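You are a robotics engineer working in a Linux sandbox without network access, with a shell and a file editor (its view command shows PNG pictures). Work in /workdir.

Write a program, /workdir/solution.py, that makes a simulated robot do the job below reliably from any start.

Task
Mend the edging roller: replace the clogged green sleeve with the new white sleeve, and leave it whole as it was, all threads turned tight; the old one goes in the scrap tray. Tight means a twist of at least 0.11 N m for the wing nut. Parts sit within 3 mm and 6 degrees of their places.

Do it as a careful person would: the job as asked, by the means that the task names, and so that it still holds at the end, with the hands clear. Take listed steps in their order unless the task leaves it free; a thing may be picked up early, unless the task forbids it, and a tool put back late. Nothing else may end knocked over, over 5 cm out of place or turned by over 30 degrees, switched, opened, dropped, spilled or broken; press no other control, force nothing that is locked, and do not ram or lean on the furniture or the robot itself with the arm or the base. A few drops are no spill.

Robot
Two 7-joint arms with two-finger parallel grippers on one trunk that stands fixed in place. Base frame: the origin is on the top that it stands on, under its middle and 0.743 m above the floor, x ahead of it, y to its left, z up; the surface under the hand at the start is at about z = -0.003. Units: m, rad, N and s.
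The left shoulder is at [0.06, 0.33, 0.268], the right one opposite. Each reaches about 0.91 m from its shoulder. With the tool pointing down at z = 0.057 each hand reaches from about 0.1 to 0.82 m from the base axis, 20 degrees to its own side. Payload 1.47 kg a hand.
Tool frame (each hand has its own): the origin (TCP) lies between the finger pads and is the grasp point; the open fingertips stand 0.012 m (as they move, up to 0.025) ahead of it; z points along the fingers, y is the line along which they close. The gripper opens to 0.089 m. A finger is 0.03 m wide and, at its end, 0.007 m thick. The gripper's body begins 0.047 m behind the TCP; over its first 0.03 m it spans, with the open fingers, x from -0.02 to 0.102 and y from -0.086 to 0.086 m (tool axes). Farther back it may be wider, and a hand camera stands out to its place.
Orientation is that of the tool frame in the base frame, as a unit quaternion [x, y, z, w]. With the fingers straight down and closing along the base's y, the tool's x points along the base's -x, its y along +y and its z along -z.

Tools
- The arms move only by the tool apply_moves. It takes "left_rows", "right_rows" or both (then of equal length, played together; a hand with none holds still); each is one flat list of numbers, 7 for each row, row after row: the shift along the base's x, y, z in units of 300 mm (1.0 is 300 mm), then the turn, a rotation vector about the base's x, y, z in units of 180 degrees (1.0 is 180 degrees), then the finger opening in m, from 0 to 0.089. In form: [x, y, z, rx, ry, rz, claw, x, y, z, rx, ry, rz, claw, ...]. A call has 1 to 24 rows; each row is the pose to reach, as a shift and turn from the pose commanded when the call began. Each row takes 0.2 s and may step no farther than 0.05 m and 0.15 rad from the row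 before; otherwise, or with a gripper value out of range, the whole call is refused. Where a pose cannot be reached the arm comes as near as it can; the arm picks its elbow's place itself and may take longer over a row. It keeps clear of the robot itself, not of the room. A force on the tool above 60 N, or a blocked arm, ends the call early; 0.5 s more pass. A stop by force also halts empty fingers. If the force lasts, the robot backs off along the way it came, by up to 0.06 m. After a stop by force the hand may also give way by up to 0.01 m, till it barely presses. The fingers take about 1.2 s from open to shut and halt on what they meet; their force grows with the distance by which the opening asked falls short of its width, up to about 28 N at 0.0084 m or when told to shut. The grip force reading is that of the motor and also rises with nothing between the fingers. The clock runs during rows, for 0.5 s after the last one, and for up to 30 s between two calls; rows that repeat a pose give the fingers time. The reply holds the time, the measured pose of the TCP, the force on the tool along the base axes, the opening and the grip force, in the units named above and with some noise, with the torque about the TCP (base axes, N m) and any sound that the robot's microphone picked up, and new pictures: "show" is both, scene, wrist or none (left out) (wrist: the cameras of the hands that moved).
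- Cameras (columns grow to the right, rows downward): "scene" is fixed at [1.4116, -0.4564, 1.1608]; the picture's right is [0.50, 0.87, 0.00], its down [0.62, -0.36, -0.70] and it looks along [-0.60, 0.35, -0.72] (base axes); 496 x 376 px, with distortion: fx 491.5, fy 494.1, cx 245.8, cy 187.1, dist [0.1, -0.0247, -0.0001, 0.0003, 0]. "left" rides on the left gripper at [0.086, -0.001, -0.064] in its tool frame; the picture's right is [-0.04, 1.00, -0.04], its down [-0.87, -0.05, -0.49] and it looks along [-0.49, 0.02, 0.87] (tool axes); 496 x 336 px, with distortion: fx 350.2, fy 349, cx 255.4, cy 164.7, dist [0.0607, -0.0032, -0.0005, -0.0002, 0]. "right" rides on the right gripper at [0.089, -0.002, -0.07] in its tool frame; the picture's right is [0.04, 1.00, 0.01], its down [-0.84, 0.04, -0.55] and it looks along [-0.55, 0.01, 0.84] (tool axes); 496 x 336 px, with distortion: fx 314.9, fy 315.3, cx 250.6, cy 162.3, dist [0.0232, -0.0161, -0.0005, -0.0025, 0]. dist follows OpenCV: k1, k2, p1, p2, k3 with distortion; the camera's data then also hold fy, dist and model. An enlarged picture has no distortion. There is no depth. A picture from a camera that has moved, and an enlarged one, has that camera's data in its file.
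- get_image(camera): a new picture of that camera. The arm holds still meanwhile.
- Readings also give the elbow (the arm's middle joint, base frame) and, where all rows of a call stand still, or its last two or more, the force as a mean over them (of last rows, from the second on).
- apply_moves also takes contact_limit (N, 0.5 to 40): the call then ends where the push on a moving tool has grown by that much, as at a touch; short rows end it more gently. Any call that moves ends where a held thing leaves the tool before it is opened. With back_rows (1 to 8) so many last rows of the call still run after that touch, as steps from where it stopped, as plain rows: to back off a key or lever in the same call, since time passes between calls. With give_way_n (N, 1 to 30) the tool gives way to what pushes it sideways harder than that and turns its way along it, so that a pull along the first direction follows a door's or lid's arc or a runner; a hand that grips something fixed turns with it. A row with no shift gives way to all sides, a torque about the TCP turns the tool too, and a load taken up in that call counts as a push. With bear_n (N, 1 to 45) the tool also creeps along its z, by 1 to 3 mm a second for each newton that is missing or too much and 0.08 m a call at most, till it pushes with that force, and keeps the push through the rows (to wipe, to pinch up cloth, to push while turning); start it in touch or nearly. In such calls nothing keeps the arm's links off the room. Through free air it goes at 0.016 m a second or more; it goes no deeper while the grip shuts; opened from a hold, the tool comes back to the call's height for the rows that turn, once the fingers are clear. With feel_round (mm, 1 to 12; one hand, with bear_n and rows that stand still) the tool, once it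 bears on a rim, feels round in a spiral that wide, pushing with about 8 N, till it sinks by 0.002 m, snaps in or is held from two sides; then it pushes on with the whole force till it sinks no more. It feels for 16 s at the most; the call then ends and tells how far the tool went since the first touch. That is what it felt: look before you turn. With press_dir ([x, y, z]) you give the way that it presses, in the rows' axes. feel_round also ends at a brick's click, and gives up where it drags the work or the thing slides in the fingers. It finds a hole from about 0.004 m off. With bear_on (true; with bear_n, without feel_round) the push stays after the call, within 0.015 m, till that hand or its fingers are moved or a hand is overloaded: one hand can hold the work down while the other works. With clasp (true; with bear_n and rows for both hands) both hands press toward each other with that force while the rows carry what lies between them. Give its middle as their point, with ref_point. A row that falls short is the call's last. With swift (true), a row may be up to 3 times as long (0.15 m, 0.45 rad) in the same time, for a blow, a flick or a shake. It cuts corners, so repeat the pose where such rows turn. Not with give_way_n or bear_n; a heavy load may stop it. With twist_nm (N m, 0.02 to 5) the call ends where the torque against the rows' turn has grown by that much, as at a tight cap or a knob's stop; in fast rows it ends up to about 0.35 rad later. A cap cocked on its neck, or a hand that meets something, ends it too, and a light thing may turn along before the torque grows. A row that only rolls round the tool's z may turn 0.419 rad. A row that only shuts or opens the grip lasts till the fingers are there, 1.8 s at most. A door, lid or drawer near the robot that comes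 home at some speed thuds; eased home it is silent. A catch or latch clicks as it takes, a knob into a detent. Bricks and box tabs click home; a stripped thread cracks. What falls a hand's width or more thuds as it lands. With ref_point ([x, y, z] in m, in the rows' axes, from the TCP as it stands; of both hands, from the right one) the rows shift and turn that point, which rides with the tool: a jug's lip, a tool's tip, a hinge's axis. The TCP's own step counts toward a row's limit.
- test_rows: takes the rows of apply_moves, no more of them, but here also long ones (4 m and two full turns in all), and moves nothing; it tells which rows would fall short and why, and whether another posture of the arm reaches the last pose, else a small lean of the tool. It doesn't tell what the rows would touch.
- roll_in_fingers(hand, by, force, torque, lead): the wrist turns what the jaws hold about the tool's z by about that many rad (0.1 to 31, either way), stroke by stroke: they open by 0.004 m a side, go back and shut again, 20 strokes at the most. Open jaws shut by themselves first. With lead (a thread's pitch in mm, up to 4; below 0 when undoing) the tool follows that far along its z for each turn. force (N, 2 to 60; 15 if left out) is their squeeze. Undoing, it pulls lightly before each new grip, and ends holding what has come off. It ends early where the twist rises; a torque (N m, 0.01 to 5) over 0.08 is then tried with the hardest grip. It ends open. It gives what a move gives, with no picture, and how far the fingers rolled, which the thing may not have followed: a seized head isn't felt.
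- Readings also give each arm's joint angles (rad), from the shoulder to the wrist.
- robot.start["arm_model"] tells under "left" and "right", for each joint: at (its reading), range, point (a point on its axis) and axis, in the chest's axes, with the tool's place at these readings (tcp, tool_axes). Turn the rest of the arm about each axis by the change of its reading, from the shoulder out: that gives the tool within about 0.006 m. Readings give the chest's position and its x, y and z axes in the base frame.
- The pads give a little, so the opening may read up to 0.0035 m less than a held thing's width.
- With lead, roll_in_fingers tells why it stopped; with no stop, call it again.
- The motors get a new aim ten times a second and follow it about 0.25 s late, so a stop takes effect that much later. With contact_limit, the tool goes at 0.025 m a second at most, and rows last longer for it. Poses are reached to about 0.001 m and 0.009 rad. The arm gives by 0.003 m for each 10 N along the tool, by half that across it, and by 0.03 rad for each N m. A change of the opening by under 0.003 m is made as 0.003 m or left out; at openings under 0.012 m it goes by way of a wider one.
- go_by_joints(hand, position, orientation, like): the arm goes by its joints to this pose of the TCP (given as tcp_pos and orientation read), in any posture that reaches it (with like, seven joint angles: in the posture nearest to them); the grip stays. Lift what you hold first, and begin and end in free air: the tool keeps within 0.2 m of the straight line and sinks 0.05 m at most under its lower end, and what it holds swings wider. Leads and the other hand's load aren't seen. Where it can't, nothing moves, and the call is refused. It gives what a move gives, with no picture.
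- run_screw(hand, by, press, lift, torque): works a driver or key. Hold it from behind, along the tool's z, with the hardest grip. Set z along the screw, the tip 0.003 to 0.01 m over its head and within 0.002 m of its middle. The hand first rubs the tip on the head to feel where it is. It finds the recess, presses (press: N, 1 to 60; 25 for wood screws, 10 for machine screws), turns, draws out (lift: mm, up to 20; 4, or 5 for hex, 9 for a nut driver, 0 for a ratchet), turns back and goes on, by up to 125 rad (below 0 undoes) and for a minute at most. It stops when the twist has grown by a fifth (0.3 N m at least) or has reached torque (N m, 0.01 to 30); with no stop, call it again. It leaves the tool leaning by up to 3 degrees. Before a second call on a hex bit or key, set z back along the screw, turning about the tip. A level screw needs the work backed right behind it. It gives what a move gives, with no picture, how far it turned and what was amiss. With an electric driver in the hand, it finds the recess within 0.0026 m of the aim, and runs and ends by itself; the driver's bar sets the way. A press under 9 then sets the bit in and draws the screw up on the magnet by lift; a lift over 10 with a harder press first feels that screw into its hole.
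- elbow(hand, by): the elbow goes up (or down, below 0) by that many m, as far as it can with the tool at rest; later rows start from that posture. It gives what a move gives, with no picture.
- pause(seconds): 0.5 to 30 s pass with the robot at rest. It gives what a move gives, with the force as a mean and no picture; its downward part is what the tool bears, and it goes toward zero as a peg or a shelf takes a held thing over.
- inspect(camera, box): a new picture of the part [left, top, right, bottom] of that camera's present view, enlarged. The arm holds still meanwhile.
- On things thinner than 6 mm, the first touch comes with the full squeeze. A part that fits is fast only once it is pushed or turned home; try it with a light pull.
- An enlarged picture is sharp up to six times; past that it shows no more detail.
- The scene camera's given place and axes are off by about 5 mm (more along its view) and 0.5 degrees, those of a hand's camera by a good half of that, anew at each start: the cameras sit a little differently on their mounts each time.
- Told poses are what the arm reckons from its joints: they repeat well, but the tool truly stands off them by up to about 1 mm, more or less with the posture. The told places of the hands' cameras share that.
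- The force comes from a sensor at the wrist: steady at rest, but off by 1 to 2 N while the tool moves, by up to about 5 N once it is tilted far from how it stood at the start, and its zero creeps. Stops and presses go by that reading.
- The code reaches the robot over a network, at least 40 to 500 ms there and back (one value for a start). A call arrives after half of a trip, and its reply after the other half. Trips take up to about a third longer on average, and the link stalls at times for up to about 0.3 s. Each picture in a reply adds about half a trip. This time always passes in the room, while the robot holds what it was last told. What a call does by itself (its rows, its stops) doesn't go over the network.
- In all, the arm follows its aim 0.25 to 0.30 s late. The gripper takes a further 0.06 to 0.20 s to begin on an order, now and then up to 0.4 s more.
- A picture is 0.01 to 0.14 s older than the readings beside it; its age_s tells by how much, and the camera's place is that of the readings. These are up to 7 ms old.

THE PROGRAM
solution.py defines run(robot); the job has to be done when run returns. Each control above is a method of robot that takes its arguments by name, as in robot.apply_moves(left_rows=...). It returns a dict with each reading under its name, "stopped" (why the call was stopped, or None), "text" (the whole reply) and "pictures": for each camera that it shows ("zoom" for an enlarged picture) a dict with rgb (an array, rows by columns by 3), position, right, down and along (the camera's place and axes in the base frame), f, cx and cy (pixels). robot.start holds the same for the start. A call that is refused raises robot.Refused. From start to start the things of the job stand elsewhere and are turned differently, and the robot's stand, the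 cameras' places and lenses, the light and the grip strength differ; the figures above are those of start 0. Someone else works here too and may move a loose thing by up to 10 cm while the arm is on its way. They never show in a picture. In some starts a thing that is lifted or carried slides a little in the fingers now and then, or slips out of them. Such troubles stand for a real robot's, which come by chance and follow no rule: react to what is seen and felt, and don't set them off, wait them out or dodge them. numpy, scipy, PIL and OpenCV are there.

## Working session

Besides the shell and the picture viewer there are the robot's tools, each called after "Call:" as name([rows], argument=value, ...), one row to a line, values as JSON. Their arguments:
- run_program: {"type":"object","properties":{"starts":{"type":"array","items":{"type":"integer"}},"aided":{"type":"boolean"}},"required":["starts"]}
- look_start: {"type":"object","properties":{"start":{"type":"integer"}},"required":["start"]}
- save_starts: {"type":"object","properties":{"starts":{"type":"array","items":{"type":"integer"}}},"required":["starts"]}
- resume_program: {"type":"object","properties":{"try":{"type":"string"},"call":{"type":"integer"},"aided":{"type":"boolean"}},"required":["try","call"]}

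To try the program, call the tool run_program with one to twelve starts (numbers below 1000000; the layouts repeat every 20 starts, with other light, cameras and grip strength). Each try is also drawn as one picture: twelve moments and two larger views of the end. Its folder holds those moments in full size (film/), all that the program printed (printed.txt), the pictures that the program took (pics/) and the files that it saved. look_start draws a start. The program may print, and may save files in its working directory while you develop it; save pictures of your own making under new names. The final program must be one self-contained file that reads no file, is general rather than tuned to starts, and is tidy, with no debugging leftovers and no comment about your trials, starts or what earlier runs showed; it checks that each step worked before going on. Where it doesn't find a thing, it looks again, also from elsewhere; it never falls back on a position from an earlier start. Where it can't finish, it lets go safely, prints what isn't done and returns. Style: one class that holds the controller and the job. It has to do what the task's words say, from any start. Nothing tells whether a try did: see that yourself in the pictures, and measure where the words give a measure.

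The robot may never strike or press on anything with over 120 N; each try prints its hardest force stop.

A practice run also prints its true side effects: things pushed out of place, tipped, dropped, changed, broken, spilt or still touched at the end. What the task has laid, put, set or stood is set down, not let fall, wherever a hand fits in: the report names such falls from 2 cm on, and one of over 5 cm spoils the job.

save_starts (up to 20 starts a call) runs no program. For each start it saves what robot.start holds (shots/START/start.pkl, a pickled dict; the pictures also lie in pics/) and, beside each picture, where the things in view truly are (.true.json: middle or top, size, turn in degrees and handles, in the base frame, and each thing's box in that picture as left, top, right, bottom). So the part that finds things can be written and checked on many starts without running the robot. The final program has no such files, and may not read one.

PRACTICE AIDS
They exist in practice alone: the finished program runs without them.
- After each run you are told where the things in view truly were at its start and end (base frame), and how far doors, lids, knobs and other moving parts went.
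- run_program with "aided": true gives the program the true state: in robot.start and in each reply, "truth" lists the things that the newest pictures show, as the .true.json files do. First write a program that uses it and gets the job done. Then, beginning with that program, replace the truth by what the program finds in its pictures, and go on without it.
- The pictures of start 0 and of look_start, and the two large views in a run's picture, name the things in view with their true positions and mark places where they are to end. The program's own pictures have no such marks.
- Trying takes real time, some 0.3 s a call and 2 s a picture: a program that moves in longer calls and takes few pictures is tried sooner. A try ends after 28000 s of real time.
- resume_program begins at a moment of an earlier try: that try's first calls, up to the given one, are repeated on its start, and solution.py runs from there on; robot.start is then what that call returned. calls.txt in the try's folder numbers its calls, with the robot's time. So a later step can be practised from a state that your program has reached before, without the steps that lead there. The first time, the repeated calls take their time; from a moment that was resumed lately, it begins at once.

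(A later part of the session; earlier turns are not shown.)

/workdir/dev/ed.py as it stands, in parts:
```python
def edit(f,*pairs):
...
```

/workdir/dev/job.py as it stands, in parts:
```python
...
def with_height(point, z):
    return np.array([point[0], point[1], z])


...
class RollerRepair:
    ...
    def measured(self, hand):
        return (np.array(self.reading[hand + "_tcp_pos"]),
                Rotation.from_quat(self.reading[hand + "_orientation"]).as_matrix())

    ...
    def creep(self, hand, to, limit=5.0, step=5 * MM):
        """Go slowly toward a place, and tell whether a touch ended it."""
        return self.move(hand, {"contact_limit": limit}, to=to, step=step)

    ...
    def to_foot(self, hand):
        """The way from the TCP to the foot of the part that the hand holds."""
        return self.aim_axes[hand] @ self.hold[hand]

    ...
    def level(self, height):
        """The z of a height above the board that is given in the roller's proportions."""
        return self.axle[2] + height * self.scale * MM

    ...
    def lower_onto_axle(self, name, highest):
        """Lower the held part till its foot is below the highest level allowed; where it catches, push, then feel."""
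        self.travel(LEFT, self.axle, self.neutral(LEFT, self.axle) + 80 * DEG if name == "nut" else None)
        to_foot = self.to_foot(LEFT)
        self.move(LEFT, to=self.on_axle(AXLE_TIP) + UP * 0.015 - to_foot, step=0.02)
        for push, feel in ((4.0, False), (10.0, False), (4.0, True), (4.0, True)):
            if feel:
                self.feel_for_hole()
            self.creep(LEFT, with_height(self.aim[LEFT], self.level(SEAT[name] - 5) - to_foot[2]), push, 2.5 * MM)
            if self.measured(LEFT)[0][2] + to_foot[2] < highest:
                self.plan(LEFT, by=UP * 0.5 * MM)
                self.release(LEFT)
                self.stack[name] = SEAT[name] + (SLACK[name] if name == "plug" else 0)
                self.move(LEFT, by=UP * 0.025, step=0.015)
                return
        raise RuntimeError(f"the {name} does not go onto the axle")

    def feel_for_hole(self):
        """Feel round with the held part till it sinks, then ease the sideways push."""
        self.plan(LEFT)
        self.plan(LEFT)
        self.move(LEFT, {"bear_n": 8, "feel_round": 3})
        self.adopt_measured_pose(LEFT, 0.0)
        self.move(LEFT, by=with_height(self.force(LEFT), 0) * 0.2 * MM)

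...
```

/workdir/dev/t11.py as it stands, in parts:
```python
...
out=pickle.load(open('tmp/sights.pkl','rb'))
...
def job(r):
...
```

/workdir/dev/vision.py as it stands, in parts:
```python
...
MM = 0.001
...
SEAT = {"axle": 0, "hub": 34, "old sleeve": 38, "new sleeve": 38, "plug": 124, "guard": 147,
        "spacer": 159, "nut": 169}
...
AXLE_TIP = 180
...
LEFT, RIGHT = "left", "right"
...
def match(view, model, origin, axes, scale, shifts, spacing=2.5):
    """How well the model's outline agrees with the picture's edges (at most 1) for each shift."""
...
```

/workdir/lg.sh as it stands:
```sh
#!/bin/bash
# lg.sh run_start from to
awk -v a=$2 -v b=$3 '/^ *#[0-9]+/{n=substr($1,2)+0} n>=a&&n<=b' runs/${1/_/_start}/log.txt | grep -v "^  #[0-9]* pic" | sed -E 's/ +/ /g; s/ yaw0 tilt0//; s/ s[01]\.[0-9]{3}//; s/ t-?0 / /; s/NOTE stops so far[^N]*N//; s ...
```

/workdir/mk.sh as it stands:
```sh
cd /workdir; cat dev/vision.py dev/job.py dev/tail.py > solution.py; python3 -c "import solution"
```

```bash
cd /workdir && ./lg.sh 014_13 156 215 220
```

```text
 #156 327s R [420.8 43.3 117.8] az-70 t-55 F [ 1. -0.2 -0.1] Tz 0.08 gap 78.1 J [-0.1 0.4 0.6 2.2 1.1 0.9 0.9]
 #157 329s R [421.1 43. 117.8] az-70 t-55 F [ 0.5 -0.8 2.7] Tz 0.09 gap 55.7 J [-0.1 0.4 0.6 2.2 1.1 0.9 0.9]
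 #158 333s L [418.3 50.6 169.8] az107 F [0.8 0.2 0.4] Tz 0.0 gap 66.9 
 #159 336s L [418.4 50.5 170.3] az107 F [1. 0.3 0.6] Tz 0.0 gap 47.7 
 #160 340s L [418.1 50.6 185.9] az107 F [0.7 0.1 0.1] Tz -0.02 gap 47.7 
 TRUE plug [418. 51. 145.] yaw 5.0 tilt 0
> lift_clear (left)
 #161 343s L [417.9 50.5 247.7] az107 F [0.7 0.1 0.2] Tz -0.02 gap 47.7 
 TRUE plug [418. 51. 207.] yaw 5.0 tilt 0
 #162 344s R [421. 42.8 117.6] az-70 t-55 F [ 0.7 -0.3 -0.1] Tz 0.04 gap 76.0 J [-0.1 0.4 0.6 2.2 1.1 0.9 0.9]
 #163 346s R [443.3 -19.4 163.6] az-70 t-55 F [ 1.3 -0.1 0.6] Tz 0.11 gap 76.0 J [-0.2 0.3 0.5 2.2 1. 1.1 0.9]
 #164 349s R [ 360.1 -390.2 349.7] az-70 F [0.5 0.2 0.1] Tz 0.0 gap 76.0 J [-0.5 -0.6 0.2 2.2 0.1 1.5 0.9]
 #165 351s R [ 360.1 -390.3 349.8] az-70 F [0.4 0.1 0.1] Tz 0.0 gap 76.0 J [-0.5 -0.6 0.2 2.2 0.1 1.5 0.9]
> park (left)
 = free_spot (left plug) -> ([239.2 133.7 -0.4] -3) 
 #166 356s L [239. 133.7 253.4] az-172 F [ 0.5 -0.1 0.4] Tz -0.01 gap 35.2 STOP NOTE heard: thud : the held thing left the tool
 TRUE plug [239. 134. -1.] yaw 62.0 tilt 0
> mark_lost (plug [ 239. 133.7 253.4 -3001.5 0.1 0. ])
FAIL #166 park the plug slipped out of the fingers
> free_left_hand ()
 #167 358s L [239.2 133.7 253.4] az-172 F [ 0.6 -0.3 0.4] Tz -0.01 gap 55.3 
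> swing (left [239. 133.7 303.4] -3.002 0.0001399 (1.81 -1.04 -0.682 2.552 -0.574 1.52))
 #168 359s L [239. 134.1 303.8] az-172 F [0.8 0.1 0.4] Tz -0.02 gap 55.3 J [ 1.8 -1. -0.6 2.4 -0.5 1.6 -1.6]
> swing (left [239. 133.7 303.4] -3.002 0.0001399 None)
 #169 361s L [239.1 133.5 303. ] az-172 F [0.7 0.3 0.5] Tz -0.01 gap 55.3 J [ 0.8 -0.7 -0. 2.5 -0. 1.4 -2.2]
 #170 362s L [238.6 133.5 252.7] az-172 F [ 0.5 -0.4 0.6] Tz -0.01 gap 55.3 
 #171 365s L [350.5 270.4 350. ] az-157 F [ 0.8 -0.2 0.5] Tz -0.01 gap 55.3 
> find_lost ()
> find_on_axle (plug)
 #172 368s L [417.8 50.1 249. ] az-157 F [0.9 0.2 0.2] Tz -0.01 gap 88.7 
 = sight (plug [418. 50.4 142.3]) -> None 0.27
 = sight (plug [418. 50.4 146.6]) -> None 0.29
 = sight (plug [418. 50.4 150.8]) -> at[408.6 47.2 138.7] yaw-0 tilt0 q0.27 sc0.33 0.32
 = sight (plug [418. 50.4 155. ]) -> at[405.6 46.6 142.9] yaw-0 tilt0 q0.35 sc0.36 0.35
 = sight (plug [418. 50.4 159.2]) -> None 0.24
 = sight (plug [418. 50.4 163.4]) -> None 0.18
 = sight (plug [418. 50.4 167.6]) -> None 0.15
 = sight (plug [418. 50.4 171.8]) -> None 0.14
 = sight (plug [418. 50.4 176.1]) -> None 0.12
 = sight (plug [418. 50.4 180.3]) -> None 0.12
 = sight (plug [418. 50.4 184.5]) -> None 0.12
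 = sight (plug [418. 50.4 188.7]) -> None 0.08
 = sight (plug [418. 50.4 192.9]) -> None 0.08
 = sight (plug [418. 50.4 197.1]) -> None 0.08
 #187 376s L [405.7 46.2 248.8] az-129 F [ 0.8 -0.1 0.6] Tz -0.02 gap 88.7 
 = sight (plug [417.3 50.6 129.9]) -> None 0.29
 = examine (plug at[405.6 46.6 142.9] yaw-0 tilt0 q0.35 sc0.36) -> None 
> search (plug [239. 133.7 -0.4])
 #190 380s L [250.1 133.6 349. ] az-91 F [0.8 0. 0.5] Tz -0.01 gap 88.7 
 = sight (plug [239. 133.7 11.7] 0.04 0 0.7) -> at[238.9 133.2 -0.4] yaw1 tilt0 q0.90 sc0.79 0.74
 = sight (plug [238.9 133.2 11.7]) -> at[238.8 133.2 -0.4] yaw-3 tilt0 q0.88 sc0.76 0.75
 #193 384s L [239.1 133.2 249.3] az-138 F [0.3 0.1 0.5] Tz -0.01 gap 88.7 
 = sight (plug [238.8 133.3 11.1]) -> at[239. 133.7 -1. ] q0.98 sc0.81 0.71
 #196 388s L [239. 133.7 249.2] az42 F [0.8 0.2 0.5] Tz -0.01 gap 88.7 
> swing (left [239. 133.7 299.2] 0.7391 0 (0.091 -0.906 0.553 2.583 0.435 1.401))
 #197 389s L [238.9 133.9 299.6] az42 F [0.9 0.1 0.4] Tz -0.02 gap 88.7 J [ 0.2 -0.8 0.4 2.4 0.3 1.5 1.2]
> swing (left [239. 133.7 299.2] 0.7391 0 None)
 #198 390s L [239.1 133.9 298.8] az42 F [0.6 0.3 0.7] Tz -0.01 gap 88.7 J [ 0.8 -0.7 0. 2.5 0. 1.4 1.5]
 #199 392s L [239.2 134. 249.1] az42 F [0.7 0.1 0.6] Tz -0.01 gap 88.7 
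 = sight (plug [238.8 133.6 11.7]) -> at[239.3 133.2 -0.4] yaw3 tilt0 q0.86 sc0.78 0.66
 = examine (plug at[238.8 133.2 -0.4] yaw-3 tilt0 q0.88 sc0.76) -> at[239.2 133.1 -0.6] yaw2 tilt0 q0.58 s1.053 sc0.78 
> is_other_sleeve (plug at[239.2 133.1 -0.6] yaw2 tilt0 q0.58 sc0.78)
> scrap_sleeve ()
> grip_old_sleeve ()
> check_stack ()
 #202 395s L [418.4 50.2 249. ] az52 F [0.3 0.3 0.5] Tz -0.01 gap 69.9 
 #204 398s L [417.9 50.4 248.8] az-128 F [0.7 0. 0.4] Tz -0.01 gap 69.9 
 refine old sleeve at[418.1 50.5 -0.3] q0.87 0.65
 #206 402s L [349.6 270.2 349.9] az-128 F [ 0.7 -0.2 0.3] Tz -0.01 gap 69.9 
> swing (right [374.3 3.9 350. ] 0.8157 0)
 #207 405s R [374.3 4.2 349.4] az47 F [ 0.6 -0.4 0.5] Tz 0.0 gap 76.0 J [ 0.7 -0.1 0.1 1.8 0. 1.4 -0. ]
 #208 408s R [374.5 3.8 156.1] az47 t45 F [ 1. -0.1 0.5] Tz 0.08 gap 80.0 J [ 0.9 -0.1 -0. 2.8 0. -0.4 -0. ]
 #209 411s R [415.5 47.3 131.4] az47 t45 F [1.1 0. 0.7] Tz 0.08 gap 80.0 J [ 0.9 0.2 -0. 2.6 -0. -0.4 0. ]
 #210 413s R [415.4 47.5 131.3] az47 t45 F [ 0.9 -0.1 0.7] Tz 0.07 gap 56.8 J [ 0.9 0.2 -0. 2.6 -0. -0.4 0. ]
> lift_clear (right)
 #211 418s R [415.4 47.4 215.1] az47 t45 F [ 1.1 -0.2 -1. ] Tz 0.1 gap 56.8 J [ 0.8 -0.1 -0. 2.6 0. -0.1 -0. ]
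 TRUE old sleeve [418. 51. 123.] yaw 5.0 tilt 0
 #212 422s R [415.7 48. 299.2] az47 t45 F [ 0.7 -0.2 -0.8] Tz 0.05 gap 56.8 J [ 0.8 -0.3 0. 2.5 0. 0.1 -0. ]
 TRUE old sleeve [419. 51. 207.] yaw 5.0 tilt 0
> stand_in_tray ()
> locate_tray ()
 #213 424s R [583.9 -16.2 304.2] az31 t45 F [ 0.3 0.1 -0.7] Tz 0.02 gap 56.8 J [ 0.7 0. -0.1 2.2 -0. 0.2 0. ]
 TRUE old sleeve [588. -14. 212.] yaw -11.0 tilt 0
 tray (0.9007 [747. 78.1 -0.4])
 #215 427s R [739.5 61.7 150.1] az31 t45 F [ 0.7 -0.3 -0.9] Tz 0.06 gap 56.8 J [ 0.5 0.8 -0. 1.5 0.1 0.1 -0.1]
 TRUE old sleeve [743. 64. 58.] yaw -11.0 tilt 0
```

View /workdir/runs/014_start13/film.png

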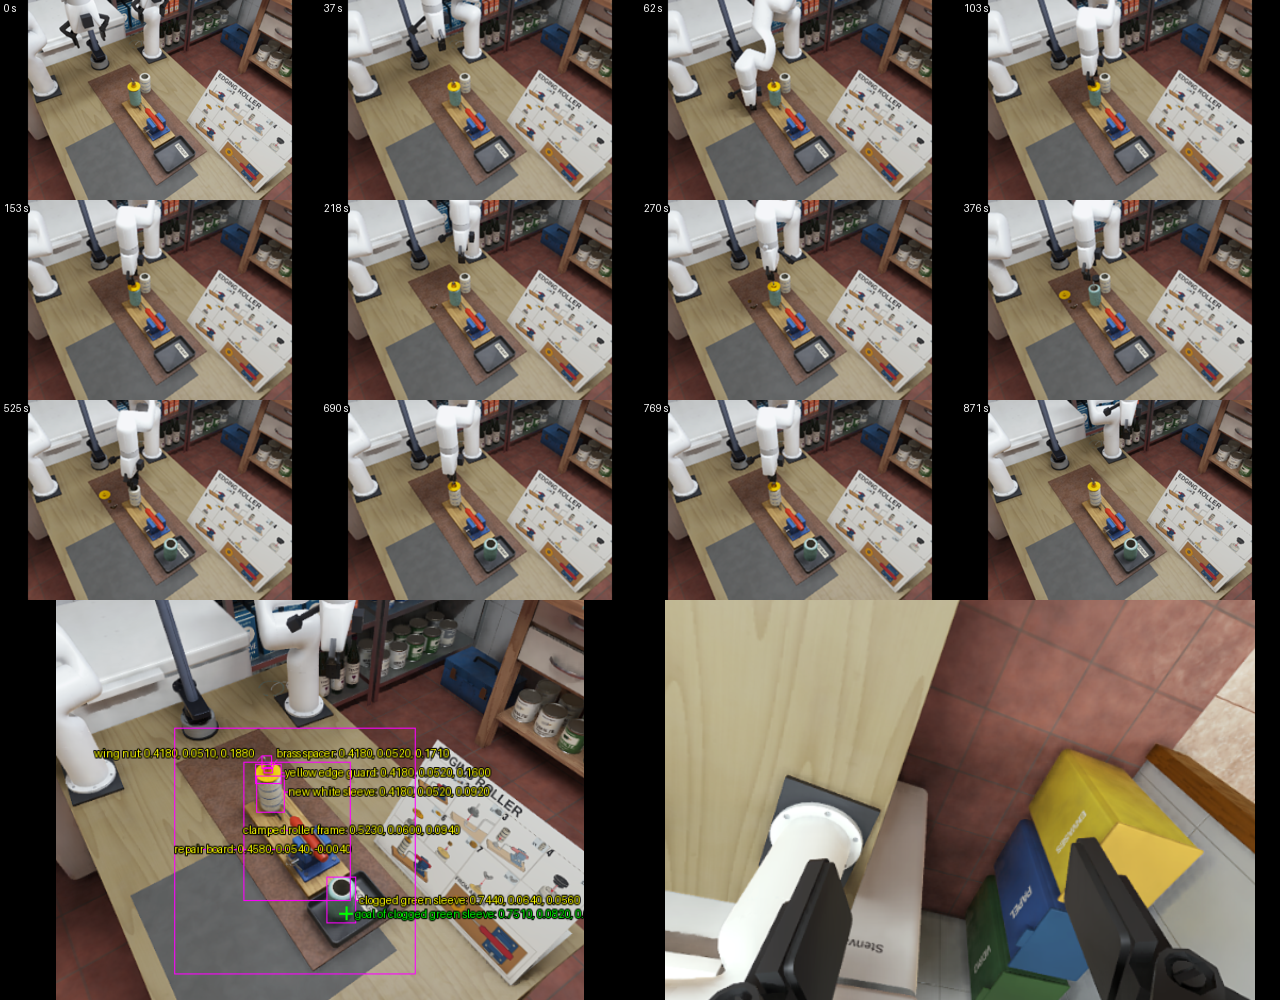

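```bash
cd /workdir && grep -n "stops so far" runs/014_start13/log.txt | cut -c1-330 | head -5; ./lg.sh 014_13 216 330 170
```

```text
504:  #292 585s L [417.7  51.5 185. ] az-157 t0 F [0.7 0.  0.1] Tz -0.01 gap 23.2 STOP NOTE the left tool went since the first touch: [-0.001, 0.0014, -0.0007] stops so far: 1, the hardest at 60 N stopped in row 3 (left hand): the force on the tool passed its limit at 60 N (the readings are from after the stop); the commanded po
508:  #294 588s L [418.1  51.4 183.2] az-157 t-0 F [ 0.7 -0.4  0.4] Tz -0.02 gap 23.2 STOP NOTE stops so far: 1, the hardest at 60 N
538:  #312 619s L [418.4  50.9 201.4] az-170 t-0 F [0.7 0.1 0.7] Tz -0.01 gap 18.8 STOP NOTE stops so far: 1, the hardest at 60 N
540:  #313 622s L [418.6  50.9 194.4] az-170 t-0 F [0.5 0.3 1.2] Tz -0.01 gap 18.8 STOP NOTE stops so far: 1, the hardest at 60 N
553:  #322 639s L [418.5  51.2 213.3] az52 t-0 F [0.6 0.4 1.2] Tz -0.01 gap 0.0 STOP NOTE stops so far: 1, the hardest at 60 N
 #216 432s R [739.9 61.8 95.8] az31 t45 F [ 1.1 -0.1 0.9] Tz 0.07 gap 56.8 STOP J [ 0.5 0.9 0. 1.5 0.1 -0. -0.1]
 TRUE old sleeve [744. 64. 4.] yaw -11.0 tilt 0
 #217 434s R [739.9 61.8 95.7] az31 t45 F [ 0.9 -0.4 0.5] Tz 0.08 gap 77.1 J [ 0.5 0.9 0. 1.5 0.1 -0. -0.1]
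> mark_lost (old sleeve [742.9 63.7 3.6])
 #218 436s R [695.9 36.2 174.4] az31 t45 F [1. 0. 0.6] Tz 0.06 gap 77.1 J [ 0.5 0.6 0. 1.8 0.1 0. -0.1]
> find_lost ()
> sleeve_in_tray ()
 #219 438s R [582.7 -19.5 303.6] az31 t45 F [ 0.6 -0.2 0.5] Tz 0.05 gap 77.1 J [ 0.6 0. -0.1 2.2 0. 0.2 -0. ]
 = sight (old sleeve [747. 78.1 56.3] 0.04 0 0.9 right) -> at[745.2 64.9 3.6] yaw-11 tilt0 q0.83 sc0.47 0.48
 #221 442s R [ 359.5 -390. 349.4] az31 F [0.6 0.3 0.1] Tz 0.0 gap 77.1 J [ 0.4 -0.7 -0.4 2.2 -0.2 1.5 -0.5]
 #222 443s R [ 360. -389.7 349.4] az31 F [0.5 0.4 0.1] Tz 0.01 gap 77.1 J [ 0.4 -0.6 -0.4 2.2 -0.2 1.5 -0.5]
> put_on (new sleeve)
> check_stack ()
 #223 446s L [417.6 49.9 249. ] az-128 F [0.3 0.3 0.5] Tz -0.02 gap 69.9 
 TRUE hub [418. 51. 35.] yaw 5.0 tilt 0
 #225 449s L [417.5 50.2 248.7] az52 F [ 0.6 -0.1 0.3] Tz -0.02 gap 69.9 
 refine hub at[418. 50.3 -0.2] q0.72 0.6
> pick_up (new sleeve)
> find (new sleeve)
 #227 453s L [332.6 146.8 248.9] az-124 F [0.7 0.1 0.5] Tz -0.02 gap 88.7 
> swing (left [333. 147. 299.2] -2.162 0 (1.319 -0.627 -0.602 2.438 -0.356 1.257))
 #228 454s L [333. 146.8 299.5] az-124 F [0.5 0.2 0.3] Tz -0.03 gap 88.7 J [ 1.3 -0.6 -0.5 2.3 -0.3 1.4 -1.3]
> swing (left [333. 147. 299.2] -2.162 0 None)
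 #229 456s L [333. 146.5 299.2] az-124 F [0.2 0. 0.4] Tz -0.02 gap 88.7 J [ 0.6 -0.5 0. 2.3 0. 1.3 -1.6]
 #230 457s L [332.4 146.9 248.7] az-124 F [0.6 0.1 0.2] Tz -0.01 gap 88.7 
 = sight (new sleeve [333. 147. 52.3]) -> at[333. 146.9 -0.4] yaw4 tilt0 q0.92 sc0.73 0.73
 #232 460s L [332.4 147.1 248.9] az-117 F [ 0.6 -0.2 0.5] Tz -0.02 gap 80.0 
 #233 461s L [332.9 146.6 156.4] az-117 F [0.7 0.2 0.1] Tz -0.02 gap 80.0 
 = sight (new sleeve [333. 146.9 52.3]) -> at[332.9 146.6 -0.4] yaw-6 tilt0 q0.92 sc0.67 0.62
 #235 463s L [332.7 146.8 136.4] az-117 F [ 0.4 -0.1 0.1] Tz -0.02 gap 80.0 
 #236 465s L [333.3 146.5 106.6] az-117 F [ 0.7 -0.1 0.1] Tz -0.02 gap 80.0 
 = sight (new sleeve [332.9 146.6 52.3]) -> at[332.9 146.8 -0.4] yaw-5 tilt0 q0.85 sc0.59 0.52
 #238 468s L [333.3 146.5 106.8] az-117 F [ 0.8 -0.2 0.3] Tz -0.01 gap 56.0 
> lower_onto_axle (new sleeve 0.04279)
 #239 471s L [418.4 50.6 320.1] az-117 F [0.8 0.3 0. ] Tz -0.02 gap 56.0 
 TRUE new sleeve [419. 51. 213.] yaw 118.0 tilt 0
 #240 472s L [418.3 50.5 311.2] az-117 F [ 0.7 0.1 -0.1] Tz -0.01 gap 56.0 
 TRUE new sleeve [419. 51. 204.] yaw 118.0 tilt 0
 #241 478s L [418.2 50.1 253.8] az-117 F [ 0.6 -0.3 0.1] Tz -0.01 gap 56.0 
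 TRUE new sleeve [418. 51. 146.] yaw 118.0 tilt 0
 #242 483s L [418. 50.4 195.7] az-117 F [ 0.7 0.1 -0.1] Tz -0.01 gap 56.0 
 TRUE new sleeve [418. 51. 88.] yaw 118.0 tilt 0
 #243 489s L [418.3 49.6 146.9] az-117 F [0.4 0.2 1. ] Tz -0.02 gap 56.0 STOP
 TRUE new sleeve [419. 50. 39.] yaw 118.0 tilt 0
 #244 490s L [418.4 49.6 146.8] az-117 F [0.4 0. 0.5] Tz -0.01 gap 76.0 
 #245 492s L [417.9 49.8 172.8] az-117 F [0.6 0. 0.4] Tz -0.02 gap 76.4 
> put_on (plug)
> check_stack ()
 #246 494s L [418.1 49.9 248.8] az-128 F [ 0.7 -0.1 0.6] Tz -0.02 gap 70.5 
 #248 497s L [418.6 50.3 249.2] az52 F [0.8 0.3 0.2] Tz -0.02 gap 70.5 
 refine new sleeve at[418.1 50.1 -0.4] q0.73 0.57
> pick_up (plug)
> find (plug)
 #250 502s L [239.1 133.5 249.7] az-138 F [0.8 0.1 0.2] Tz -0.01 gap 88.7 
> swing (left [239.2 133.1 299.2] -2.403 0 (1.436 -0.848 -0.463 2.588 -0.347 1.36))
 #251 503s L [239.5 133.1 299.5] az-138 F [0.5 0.3 0.1] Tz -0.02 gap 88.7 J [ 1.4 -0.8 -0.4 2.4 -0.3 1.5 -1.2]
> swing (left [239.2 133.1 299.2] -2.403 0 None)
 #252 505s L [239.3 132.9 299.3] az-138 F [ 0.7 -0.1 0.4] Tz -0.01 gap 88.7 J [ 0.8 -0.7 0. 2.5 0. 1.4 -1.6]
 #253 506s L [239.1 133.1 248.6] az-138 F [0.8 0.2 0.3] Tz -0.02 gap 88.7 
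 = sight (plug [239.2 133.1 11.5]) -> at[238.7 133.7 -0.6] yaw1 tilt0 q0.98 sc0.81 0.79
 #255 508s L [239.1 133.2 248.8] az-141 F [0.3 0. 0.6] Tz -0.01 gap 70.9 
 #256 511s L [238.6 133.8 89.6] az-141 F [0.5 0.2 0.6] Tz -0.01 gap 70.9 
 = sight (plug [238.7 133.7 11.5]) -> at[239. 133.7 -0.6] yaw-4 tilt0 q0.93 sc0.72 0.7
 #258 512s L [238.8 133.6 69.2] az-141 F [ 0.9 -0.2 0.4] Tz -0.01 gap 70.9 
 #259 514s L [238.6 133.7 39. ] az-141 F [0.6 0. 0.4] Tz -0.02 gap 70.9 
 = sight (plug [239. 133.7 11.5]) -> at[239.2 133.8 -0.6] yaw-3 tilt0 q0.85 sc0.64 0.63
 #261 517s L [238.9 133.6 39.4] az-141 F [0.6 0. 0.6] Tz -0.01 gap 48.5 
> lower_onto_axle (plug 0.146)
 #262 520s L [418.6 49.8 252.5] az-141 F [0.6 0.5 0.1] Tz -0.02 gap 48.5 
 TRUE plug [419. 50. 212.] yaw 62.0 tilt 0
 #263 521s L [418.3 50.1 244.2] az-141 F [0.5 0.3 0.1] Tz -0.01 gap 48.5 
 TRUE plug [419. 50. 204.] yaw 62.0 tilt 0
 #264 525s L [418.3 50. 205. ] az-141 F [0.5 0.1 0.3] Tz -0.01 gap 48.5 
 TRUE plug [418. 50. 164.] yaw 62.0 tilt 0
 #265 530s L [418.2 50.2 170.3] az-141 F [ 0.8 -0.1 1.4] Tz -0.01 gap 48.5 STOP
 TRUE plug [419. 51. 130.] yaw 62.0 tilt 0
 #266 531s L [418.3 50.2 170.3] az-141 F [ 0.9 -0.1 0.5] Tz -0.02 gap 68.4 
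 #267 532s L [418.2 50.4 196.3] az-141 F [0.5 0.3 0.3] Tz -0.02 gap 68.4 
> press_plug ()
 #268 536s L [417.7 49.8 248.9] az-141 F [0.7 0.1 0.1] Tz -0.02 gap 17.7 
 #269 540s L [418. 49.8 179.4] az-141 F [0.4 0.1 1.2] Tz -0.01 gap 17.7 STOP
 #270 542s L [418.9 49.3 179.3] az-141 F [0.8 0.1 1.3] Tz -0.02 gap 17.7 STOP
 #271 544s L [418.6 50.3 193.9] az-141 F [ 1. -0.4 0.5] Tz -0.01 gap 17.7 
 #272 545s L [417.9 49.9 197.9] az-141 F [0.8 0. 0.3] Tz -0.01 gap 17.7 
 #273 548s L [417.9 49.8 179.2] az-141 F [0.6 0.2 1.2] Tz -0.01 gap 17.7 STOP
 #274 549s L [417.7 50.1 191.5] az-141 F [0.9 0.1 0.4] Tz -0.02 gap 17.7 
 = touch_down (0.1545) -> 0.1542 
> put_on (guard)
> check_stack ()
 #275 552s L [417.9 50.1 249.8] az-128 F [0.9 0.2 0.1] Tz -0.02 gap 70.5 
 #277 555s L [418.1 49.9 249.5] az52 F [0.8 0.1 0.3] Tz -0.02 gap 70.5 
 refine plug at[418.5 50. -0.6] q0.75 0.58
> pick_up (guard)
> find (guard)
 #279 560s L [258.5 -65.6 249.2] az-154 F [0.8 0.1 0.4] Tz -0.01 gap 88.7 
 = sight (guard [258.4 -65.7 5.9]) -> at[258.8 -66. -0.4] q0.81 sc0.64 0.59
 #281 562s L [259.3 -65.8 249.1] az-156 F [1. 0. 0.2] Tz -0.01 gap 48.1 
 #282 564s L [259.1 -65.8 80.3] az-156 F [0.7 0.3 0.4] Tz -0.02 gap 48.1 
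 = sight (guard [258.8 -66. 5.9]) -> at[258.6 -65.7 -0.4] q0.86 sc0.73 0.71
 #284 566s L [258.4 -66.2 60.2] az-156 F [0.7 0. 0.6] Tz -0.01 gap 48.1 
 #285 568s L [258.7 -65.4 30.5] az-156 F [ 0.9 -0.1 0.2] Tz -0.01 gap 48.1 
 = sight (guard [258.6 -65.7 5.9]) -> at[258.6 -65.8 -0.4] yaw4 tilt0 q0.92 sc0.77 0.76
 #287 570s L [258.8 -65.6 30.8] az-156 F [ 1. -0.2 0.3] Tz -0.01 gap 23.6 
> lower_onto_axle (guard 0.1576)
 #288 574s L [418.5 50. 249.1] az-156 F [0.5 0.1 0.1] Tz -0.01 gap 23.6 
 TRUE guard [419. 50. 217.] yaw -17.0 tilt 0
 #289 575s L [418.4 50. 235.2] az-156 F [ 0.5 -0.2 0.2] Tz -0.01 gap 23.6 
 TRUE guard [418. 50. 203.] yaw -17.0 tilt 0
 #290 578s L [418.7 49.8 218. ] az-156 F [0.9 0.3 0. ] Tz -0.01 gap 23.6 STOP
 TRUE guard [419. 50. 186.] yaw -16.0 tilt 0
 #291 580s L [418.6 50.2 204.9] az-156 F [0.2 0.1 0.4] Tz -0.01 gap 23.6 STOP
 TRUE guard [419. 50. 173.] yaw -16.0 tilt 0
> feel_for_hole ()
 #292 585s L [417.7 51.5 185. ] az-157 F [0.7 0. 0.1] Tz -0.01 gap 23.2 STOP NOTE the left tool went since the first touch: [-0.001, 0.0014, -0.0007] stops so far: 1, the
 TRUE guard [418. 52. 156.] yaw -12.0 tilt 0
 TRUE new sleeve [418. 52. 39.] yaw 121.0 tilt 0
 #293 586s L [417.9 51.3 185.9] az-157 F [ 0.8 -0.1 0.1] Tz -0.01 gap 23.2 
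 #294 588s L [418.1 51.4 183.2] az-157 F [ 0.7 -0.4 0.4] Tz -0.02 gap 23.2 STOP 
 TRUE guard [418. 51. 154.] yaw -12.0 tilt 0
 #295 589s L [418. 51.4 183.3] az-157 F [0.9 0.1 0.2] Tz -0.01 gap 43.1 
 #296 591s L [418.5 51.2 208.7] az-157 F [1.1 0.2 0.1] Tz -0.02 gap 43.1 
> put_on (spacer)
> check_stack ()
 #297 593s L [419. 49.1 249.2] az-128 F [0.8 0.1 0.1] Tz -0.01 gap 70.5 
 #299 596s L [419.1 49.3 248.8] az52 F [0.6 0.1 0.2] Tz -0.01 gap 70.5 
 refine guard at[417.9 50.8 -0. ] q0.71 0.59
> pick_up (spacer)
> find (spacer)
 #301 600s L [318.7 -59.6 249.8] az-147 F [ 0.7 -0.1 0.1] Tz -0.02 gap 88.7 
 = sight (spacer [318.1 -59.6 4.3]) -> at[318.3 -59.7 -0.4] yaw-0 tilt0 q0.75 sc0.64 0.63
 #303 603s L [318.6 -59.5 249.3] az-170 F [0.7 0. 0.1] Tz -0.01 gap 42.8 
 #304 605s L [318.2 -59.8 76.3] az-170 F [ 0.6 -0.1 0.5] Tz -0.01 gap 42.8 
 = sight (spacer [318.3 -59.7 4.3]) -> at[318.5 -59.4 -0.4] yaw-0 tilt0 q0.74 sc0.68 0.67
 #306 607s L [319.2 -59.4 56.8] az-170 F [ 0.8 -0.2 0.5] Tz -0.02 gap 42.8 
 #307 609s L [318.7 -59.1 26.7] az-170 F [ 0.9 -0.1 0.3] Tz -0.01 gap 42.8 
 = sight (spacer [318.5 -59.4 4.3]) -> at[318.3 -59.6 -0.4] q0.70 sc0.65 0.65
 #309 611s L [318.8 -59.3 27. ] az-170 F [0.8 0. 0.6] Tz -0.01 gap 18.8 
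> lower_onto_axle (spacer 0.1703)
 #310 614s L [418.2 50.6 249.4] az-170 F [0.8 0.1 0.2] Tz -0.02 gap 18.8 
 TRUE spacer [418. 51. 222.] yaw -41.0 tilt 0
 #311 616s L [418.7 50.1 231.2] az-170 F [ 0.6 -0.1 0.2] Tz -0.01 gap 18.8 
 TRUE spacer [419. 50. 203.] yaw -41.0 tilt 0
 #312 619s L [418.4 50.9 201.4] az-170 F [0.7 0.1 0.7] Tz -0.01 gap 18.8 STOP 
 TRUE spacer [418. 51. 174.] yaw -41.0 tilt 0
 #313 622s L [418.6 50.9 194.4] az-170 F [0.5 0.3 1.2] Tz -0.01 gap 18.8 STOP 
 TRUE spacer [418. 51. 167.] yaw -41.0 tilt 0
 #314 623s L [418.6 51. 194.4] az-170 F [0.7 0.1 0.6] Tz -0.01 gap 38.8 
 #315 624s L [418.9 50.8 220.5] az-170 F [ 1.1 -0.2 0.5] Tz -0.02 gap 38.8 
> put_on (nut)
> check_stack ()
 #316 627s L [418.2 51.1 248.9] az-128 F [0.9 0.1 0.5] Tz -0.01 gap 69.9 
 #318 630s L [418.7 50.8 248.6] az52 F [0.7 0.1 0.1] Tz -0.01 gap 69.9 
 refine spacer at[418. 50.9 -0.2] q0.69 0.58
 #320 634s L [418.8 51. 249.3] az52 F [ 0.8 -0.1 0.2] Tz -0.01 gap 0.0 
 #321 635s L [418.4 51.2 231.1] az52 F [ 0.7 -0.1 0.4] Tz -0.01 gap 0.0 
 #322 639s L [418.5 51.2 213.3] az52 F [0.6 0.4 1.2] Tz -0.01 gap 0.0 STOP 
 #323 640s L [418. 51.4 225.3] az52 F [0.8 0.2 0.1] Tz -0.01 gap 0.0 
 = touch_down (0.1892) -> 0.189 
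> pick_up (nut)
> find (nut)
 #324 643s L [368.2 -55. 248.7] az-141 F [0.8 0. 0.6] Tz -0.01 gap 88.7 
> swing (left [368.2 -54.9 299.2] -2.466 0 (0.398 0.072 0.513 1.909 -0.038 1.168))
 #325 645s L [368.4 -55.2 299.5] az-141 F [0.6 0.3 0.5] Tz -0.02 gap 88.7 J [ 0.4 0.1 0.5 1.8 -0. 1.3 -1.6]
> swing (left [368.2 -54.9 299.2] -2.466 0 None)
 #326 646s L [368.3 -55.3 299.1] az-141 F [0.8 0. 0.3] Tz -0.01 gap 88.7 J [ 0.8 0. 0.1 1.8 -0. 1.3 -1.6]
 #327 648s L [367.4 -55. 249.3] az-141 F [ 0.6 -0.1 0.5] Tz -0.01 gap 88.7 
 = sight (nut [368.2 -54.9 5.6]) -> at[368. -55.5 -0.4] yaw87 tilt0 q0.51 sc0.51 0.49
 #329 651s L [368.4 -55.3 249.3] az-92 F [0.7 0.1 0.3] Tz -0.01 gap 26.8 
 #330 653s L [367.9 -54.9 87.9] az-93 F [ 0.7 -0.1 0.7] Tz -0.01 gap 26.8 
```

```bash
cd /workdir && cat > dev/t20.py <<'E'
import sys,re,glob
for f in sorted(sum([glob.glob(f'runs/{r}_start*/log.txt') for r in sys.argv[1:]],[])):
    L=open(f).read().split('\n'); out=[]
    for i,l in enumerate(L):
        m=re.match(r'> lower_onto_axle \((guard|spacer|plug|nut|new sleeve)',l)
        if not m: continue
        s=m.group(1)+':'
        for k in L[i+1:]:
            if k.startswith('> feel'): s+=' FEEL'; continue
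            if k.startswith('> ease') or k.startswith('> nudge'): s+=' N'; continue
            if k.startswith('>') and 'swing' not in k: break
            q=re.match(r'\s+#\d+ \d+s L \[\s*(\S+)\s+(\S+)\s+(\S+)\s*\].*STOP',k)
            if q: s+=' %.0f'%float(q.group(3))
        out.append(s)
    print(f.split('/')[1],' | '.join(out))
E
python3 dev/t20.py 010 011 014; grep -n "^> " runs/011_start13/log.txt | awk '{print $2}' | sort | uniq -c
```

```text
011_start10 
011_start12 
011_start13 
011_start14 
011_start15 
011_start16 
011_start17 
011_start18 
011_start19 
011_start21 
011_start27 
011_start9 
014_start13 new sleeve: 147 | plug: 170 | guard: 218 205 FEEL 185 183 | spacer: 201 194 | nut: 226 226
014_start17 new sleeve: 149 | plug: 172 | guard: 186 | spacer: 195 | nut: 223
014_start19 new sleeve: 150 | plug: 228 215 FEEL 174 174 | guard: 219 207 FEEL 188 188 | spacer: 198 | nut: 227
014_start21 new sleeve: 141 | plug: 163 | guard: 206 194 FEEL 176 176 | spacer: 192 | nut: 214
      5 check_stack
     10 find
      1 find_roller
      1 grip_nut
      1 let_go
      4 lift_off
      1 locate_tray
      1 measure_roller
      5 park
      1 scrap_sleeve
      1 steady_sleeve
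      3 take_off
      1 take_off_nut
      3 untwist
      1 withdraw
```

```bash
cd /workdir && ./lg.sh 014_13 334 420 130
```

```text
 = sight (nut [368.3 -55.7 5.6]) -> at[368.4 -55.5 -0.4] yaw87 tilt0 q0.68 sc0.55 0.5
 #335 659s L [367.9 -55.4 38.2] az-93 F [ 0.5 -0.1 0.3] Tz -0.01 gap 3.2 
> lower_onto_axle (nut 0.187)
 #336 663s L [418. 50.8 251.7] az42 F [0.1 0. 0.2] Tz -0.01 gap 3.2 
 TRUE nut [418. 51. 213.] yaw -138.0 tilt 0
 #337 664s L [417.1 50.7 242.9] az42 F [0.7 0. 0.7] Tz -0.01 gap 3.2 
 TRUE nut [417. 51. 204.] yaw -138.0 tilt 0
 #338 667s L [418. 50.8 225.9] az42 F [0.7 0.5 0.3] Tz -0.01 gap 3.2 STOP 
 TRUE nut [418. 51. 187.] yaw -138.0 tilt 1
 #339 669s L [418.5 50.5 225.5] az42 F [0.2 1.1 0.5] Tz -0.01 gap 3.2 STOP 
 #340 670s L [417.6 50.8 226.1] az42 F [ 0.8 -0.1 0.5] Tz -0.01 gap 22.8 
 TRUE nut [418. 51. 184.] yaw -138.0 tilt 0
 #341 672s L [417.6 50.7 251.5] az42 F [ 0.6 -0.1 0.4] Tz -0.01 gap 22.8 
> tighten_nut ()
> grip_nut ()
> check_stack ()
 #342 673s L [418.1 51.2 249.2] az52 F [0.7 0. 0.5] Tz -0.01 gap 69.5 
 #344 677s L [417.9 50.8 249. ] az-128 F [ 0.6 -0.1 0.6] Tz -0.01 gap 69.5 
 refine spacer at[417.9 51.1 -0.4] q0.66 0.47
 = read_nut ((view view)) -> at[417.7 50.9 184.1] yaw42 tilt0 q0.74 
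 #346 681s L [418.5 51.4 249.4] az43 F [0.9 0. 0.6] Tz -0.01 gap 19.9 
 #347 683s L [418.4 51.4 223.3] az42 F [ 0.8 -0.1 0.5] Tz 0.0 gap 19.9 
 #348 685s L [418.4 51.4 223.4] az42 F [ 0.9 -0.1 0.6] Tz 0.0 gap 3.2 
 #349 690s L [417.5 50.5 223.2] az-128 F [-1. -2.7 0.6] Tz 0.0 gap 3.2 
 #350 694s L [418. 51. 222.8] az52 F [0.8 0. 0.4] Tz -0.01 gap 52.8 
 #351 696s L [417.6 50.9 222.6] az52 F [-0.1 0.7 0.5] Tz -0.01 gap 3.2 
 #352 702s L [417.8 51. 222.1] az-128 F [0.6 0. 0.3] Tz -0.02 gap 3.2 
 #353 705s L [418.3 51.2 222. ] az52 F [ 0.8 -0.3 0.3] Tz -0.01 gap 52.4 
 #354 707s L [418.2 51.2 221.9] az52 F [0. 0.4 0.4] Tz -0.01 gap 3.2 
 #355 713s L [417.6 50.8 221.3] az-128 F [0.6 0. 0.2] Tz -0.01 gap 3.2 
 TRUE nut [418. 51. 183.] yaw 52.0 tilt 0
 #356 716s L [418. 51.3 221.1] az52 F [ 0.9 -0.1 0.1] Tz 0.0 gap 52.4 
 #357 718s L [418. 51.3 221. ] az52 F [0.5 0.1 0.2] Tz 0.0 gap 3.2 
 #358 724s L [417.7 50.5 220.7] az-128 F [0.4 0.1 0.5] Tz -0.01 gap 3.2 
 #359 728s L [418. 50.6 220.6] az52 F [ 0.8 -0.2 0.2] Tz -0.01 gap 52.8 
 #360 730s L [417.7 50.7 221.1] az52 F [-0.5 0.9 1. ] Tz 0.0 gap 3.2 
 #361 736s L [418.1 51.1 220.6] az-128 F [ 0.9 -0.2 0.7] Tz -0.02 gap 3.2 
 #362 739s L [418.1 50.8 220.3] az52 F [ 0.4 -0.1 0.4] Tz -0.01 gap 52.8 
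 #363 741s L [418. 50.9 220.2] az52 F [-0.2 0.5 0.5] Tz -0.01 gap 3.2 
 #364 747s L [417.7 51. 219.4] az-128 F [0.6 0.4 0.5] Tz -0.01 gap 3.2 
 #365 750s L [418. 51.1 219.2] az52 F [ 0.7 -0.3 0.4] Tz -0.01 gap 52.8 
 #366 752s L [417.9 51.1 219.1] az52 F [ 0.5 -0.2 0.5] Tz -0.01 gap 3.2 
 #367 758s L [417.9 51. 219. ] az-128 F [ 0.6 -0.1 0.6] Tz -0.01 gap 3.2 
 TRUE nut [418. 51. 181.] yaw 52.0 tilt 0
 #368 762s L [418. 51. 218.7] az52 F [0.3 0.2 0.3] Tz 0.0 gap 52.8 
 #369 764s L [417.9 51. 218.7] az52 F [-0.4 0.6 0.3] Tz 0.0 gap 3.2 
 #370 769s L [417.8 50.8 218. ] az-128 F [0.6 0.1 0.1] Tz -0.01 gap 3.2 
 #371 773s L [417.8 50.9 218.1] az52 F [0.6 0. 0. ] Tz 0.0 gap 52.8 
 #372 775s L [417.8 50.9 218. ] az52 F [0.6 0.1 0. ] Tz -0.01 gap 3.2 
 #373 781s L [417.8 50.8 217.5] az-128 F [0.8 0.4 0.7] Tz 0.0 gap 3.2 
 #374 784s L [417.9 51. 217.9] az52 F [0.7 0.3 0.3] Tz -0.01 gap 52.4 
 #375 786s L [417.9 51.1 217.2] az52 F [0.9 0.1 0.3] Tz -0.02 gap 3.2 
 #376 792s L [417.8 50.8 216.7] az-128 F [ 0.4 -0.1 0.3] Tz -0.01 gap 3.2 
 #377 796s L [417.7 51.2 216.8] az52 F [ 0.6 -0.1 0.5] Tz -0.01 gap 52.4 
 #378 798s L [417.8 51.1 216.8] az52 F [ 1. -0.3 0.4] Tz -0.01 gap 3.2 
 #379 803s L [417.9 51.1 216.3] az-128 F [0.6 0.2 0.2] Tz -0.02 gap 3.2 
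 TRUE nut [418. 51. 178.] yaw 52.0 tilt 0
 #380 807s L [417.7 51.2 216.7] az52 F [0.6 0.2 0.1] Tz -0.01 gap 52.8 
 #381 809s L [417.7 51.1 216.6] az52 F [0.9 0. 0.1] Tz -0.01 gap 3.2 
 #382 814s L [417.8 51.3 216.2] az-128 F [0.8 0. 0.5] Tz -0.02 gap 3.2 
 #383 818s L [417.5 51.4 215.8] az52 F [ 0.7 -0.1 0.4] Tz -0.01 gap 52.8 
 #384 820s L [417.7 51.4 215.7] az52 F [ 1.2 -0.7 0.5] Tz -0.01 gap 3.2 
 #385 826s L [417.7 50.8 215.2] az-128 F [0.5 0. 0.5] Tz -0.02 gap 3.2 
 #386 829s L [418.1 51.5 215.2] az52 F [0.6 0.1 0.3] Tz 0.0 gap 52.4 
 #387 831s L [418.2 51.6 215.2] az52 F [ 1. -0.2 0.3] Tz -0.01 gap 3.2 
 #388 833s L [418.4 51.3 215.1] az21 F [1. 0.1 0.4] Tz -0.07 gap 3.2 STOP  : the torque grew by the amount asked
> nip_up ()
 #389 834s L [418.4 51.3 215.1] az21 F [0.6 0.3 0.4] Tz 0.04 gap 3.2 
 #390 836s L [418.4 51.4 215.1] az20 F [0.6 0.2 0.3] Tz 0.06 gap 3.2 
 #391 837s L [418.4 51.4 215.1] az19 F [0.8 0.2 0.4] Tz 0.07 gap 3.6 
 #392 838s L [418.4 51.3 215.1] az18 F [0.8 0.3 0.1] Tz 0.07 gap 3.6 
 #393 839s L [418.4 51.3 215.1] az18 F [0.7 0.5 0.2] Tz 0.08 gap 3.6 
 #394 840s L [418.4 51.3 215.1] az17 F [0.7 0.3 0.3] Tz 0.07 gap 3.6 
 #395 841s L [418.4 51.3 215.1] az17 F [0.6 0.1 0.2] Tz 0.08 gap 3.6 
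 #396 842s L [418.4 51.3 215.1] az16 F [0.5 0.2 0.4] Tz 0.08 gap 3.6 
 #397 843s L [418.4 51.3 215.1] az15 F [0.6 0.2 0.2] Tz 0.08 gap 3.6 
 #398 844s L [418.4 51.3 215.1] az14 F [0.7 0.1 0.4] Tz 0.09 gap 3.6 
 #399 845s L [418.4 51.3 215.1] az14 F [0.6 0.2 0.3] Tz 0.09 gap 3.6 
 #400 846s L [418.4 51.3 215.1] az13 F [0.9 0. 0.1] Tz 0.08 gap 3.6 
 #401 848s L [418.4 51.3 215. ] az12 F [0.6 0.1 0.2] Tz 0.1 gap 3.6 
 #402 848s L [418.4 51.3 215. ] az12 F [0.3 0.2 0.2] Tz 0.09 gap 3.6 
 #403 850s L [418.4 51.3 215. ] az11 F [0.5 0.3 0.2] Tz 0.1 gap 3.6 
 #404 851s L [418.4 51.3 215. ] az10 F [0.6 0.4 0.3] Tz 0.09 gap 3.6 
 #405 852s L [418.4 51.3 215. ] az9 F [0.5 0. 0.2] Tz 0.09 gap 3.6 
 #406 853s L [418.4 51.3 215. ] az9 F [0.6 0.1 0.2] Tz 0.1 gap 3.6 
 #407 854s L [418.4 51.3 215. ] az8 F [0.7 0. 0.6] Tz 0.1 gap 3.6 
 #408 855s L [418.4 51.3 215. ] az7 F [0.6 0.2 0.5] Tz 0.1 gap 3.6 
 #409 856s L [418.4 51.3 215. ] az7 F [0.5 0.3 0.5] Tz 0.1 gap 3.6 
 #410 857s L [418.4 51.3 215. ] az6 F [0.6 0. 0.5] Tz 0.09 gap 3.6 
 #411 858s L [418.4 51.3 215. ] az6 F [ 0.6 -0.1 0.5] Tz 0.21 gap 3.6 
 #412 859s L [418.4 51.4 215. ] az5 F [ 0.6 -0.2 0.4] Tz 0.35 gap 3.6 
 #413 861s L [418.4 51.4 215. ] az5 F [0.6 0.1 0.4] Tz -0.01 gap 23.9 
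 #414 862s L [418. 51.5 240.8] az5 F [0.6 0.2 0.1] Tz -0.01 gap 23.9 
> check_nut ()
> check_stack ()
 #415 864s L [417.9 51.7 249.6] az52 F [0.4 0.1 0.3] Tz -0.01 gap 69.5 
 #417 867s L [417.7 51.4 249.4] az-128 F [0.7 0. 0.3] Tz -0.01 gap 69.5 
 refine spacer at[417.7 51.5 -0.1] q0.65 0.45
 = read_nut ((view view)) -> at[417.7 51. 177.4] yaw7 tilt0 q0.83 
> clear_hands ()
> free_left_hand ()
 #419 871s L [349.5 269.9 349.8] az-128 F [0.8 0.1 0.2] Tz -0.01 gap 69.5 
```

```bash
cd /workdir && cat dev/ed.py && python3 - <<'E'
import sys; sys.path.insert(0,'dev')
from ed import edit
edit('dev/job.py',
'''        for push, feel in ((4.0, False), (10.0, False), (4.0, True), (4.0, True)):
            if feel:
                self.feel_for_hole()
            self.creep(LEFT, with_height(self.aim[LEFT], self.level(SEAT[name] - 5) - to_foot[2]), push, 2.5 * MM)
            if self.measured(LEFT)[0][2] + to_foot[2] < highest:
''','''        for push in (4.0, *[10.0] * 6):
            before = self.measured(LEFT)[0][2] + to_foot[2]
            self.creep(LEFT, with_height(self.aim[LEFT], self.level(SEAT[name] - 5) - to_foot[2]), push, 2.5 * MM)
            foot = self.measured(LEFT)[0][2] + to_foot[2]
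            if foot < highest:
''',
'''                return
        raise RuntimeError(f"the {name} does not go onto the axle")

    def feel_for_hole(self):
        """Feel round with the held part till it sinks, then ease the sideways push."""
''','''                return
            if foot > before - 2 * MM:
                self.feel_for_hole(3 if foot > self.level(AXLE_TIP - 6) else 1)
        raise RuntimeError(f"the {name} does not go onto the axle")

    def feel_for_hole(self, width):
        """Feel round with the held part till it sinks, then ease the sideways push."""
''',
'''"feel_round": 3}''','''"feel_round": width}''')
E
./mk.sh
```

```text
def edit(f,*pairs):
    s=open(f).read()
    for a,b in zip(pairs[::2],pairs[1::2]):
        if isinstance(a,tuple):
            i=s.index(a[0]); j=s.index(a[1],i+1); s=s[:i]+b+s[j:]
        else:
            assert s.count(a)==1,(s.count(a),a); s=s.replace(a,b)
    open(f,'w').write(s)
```

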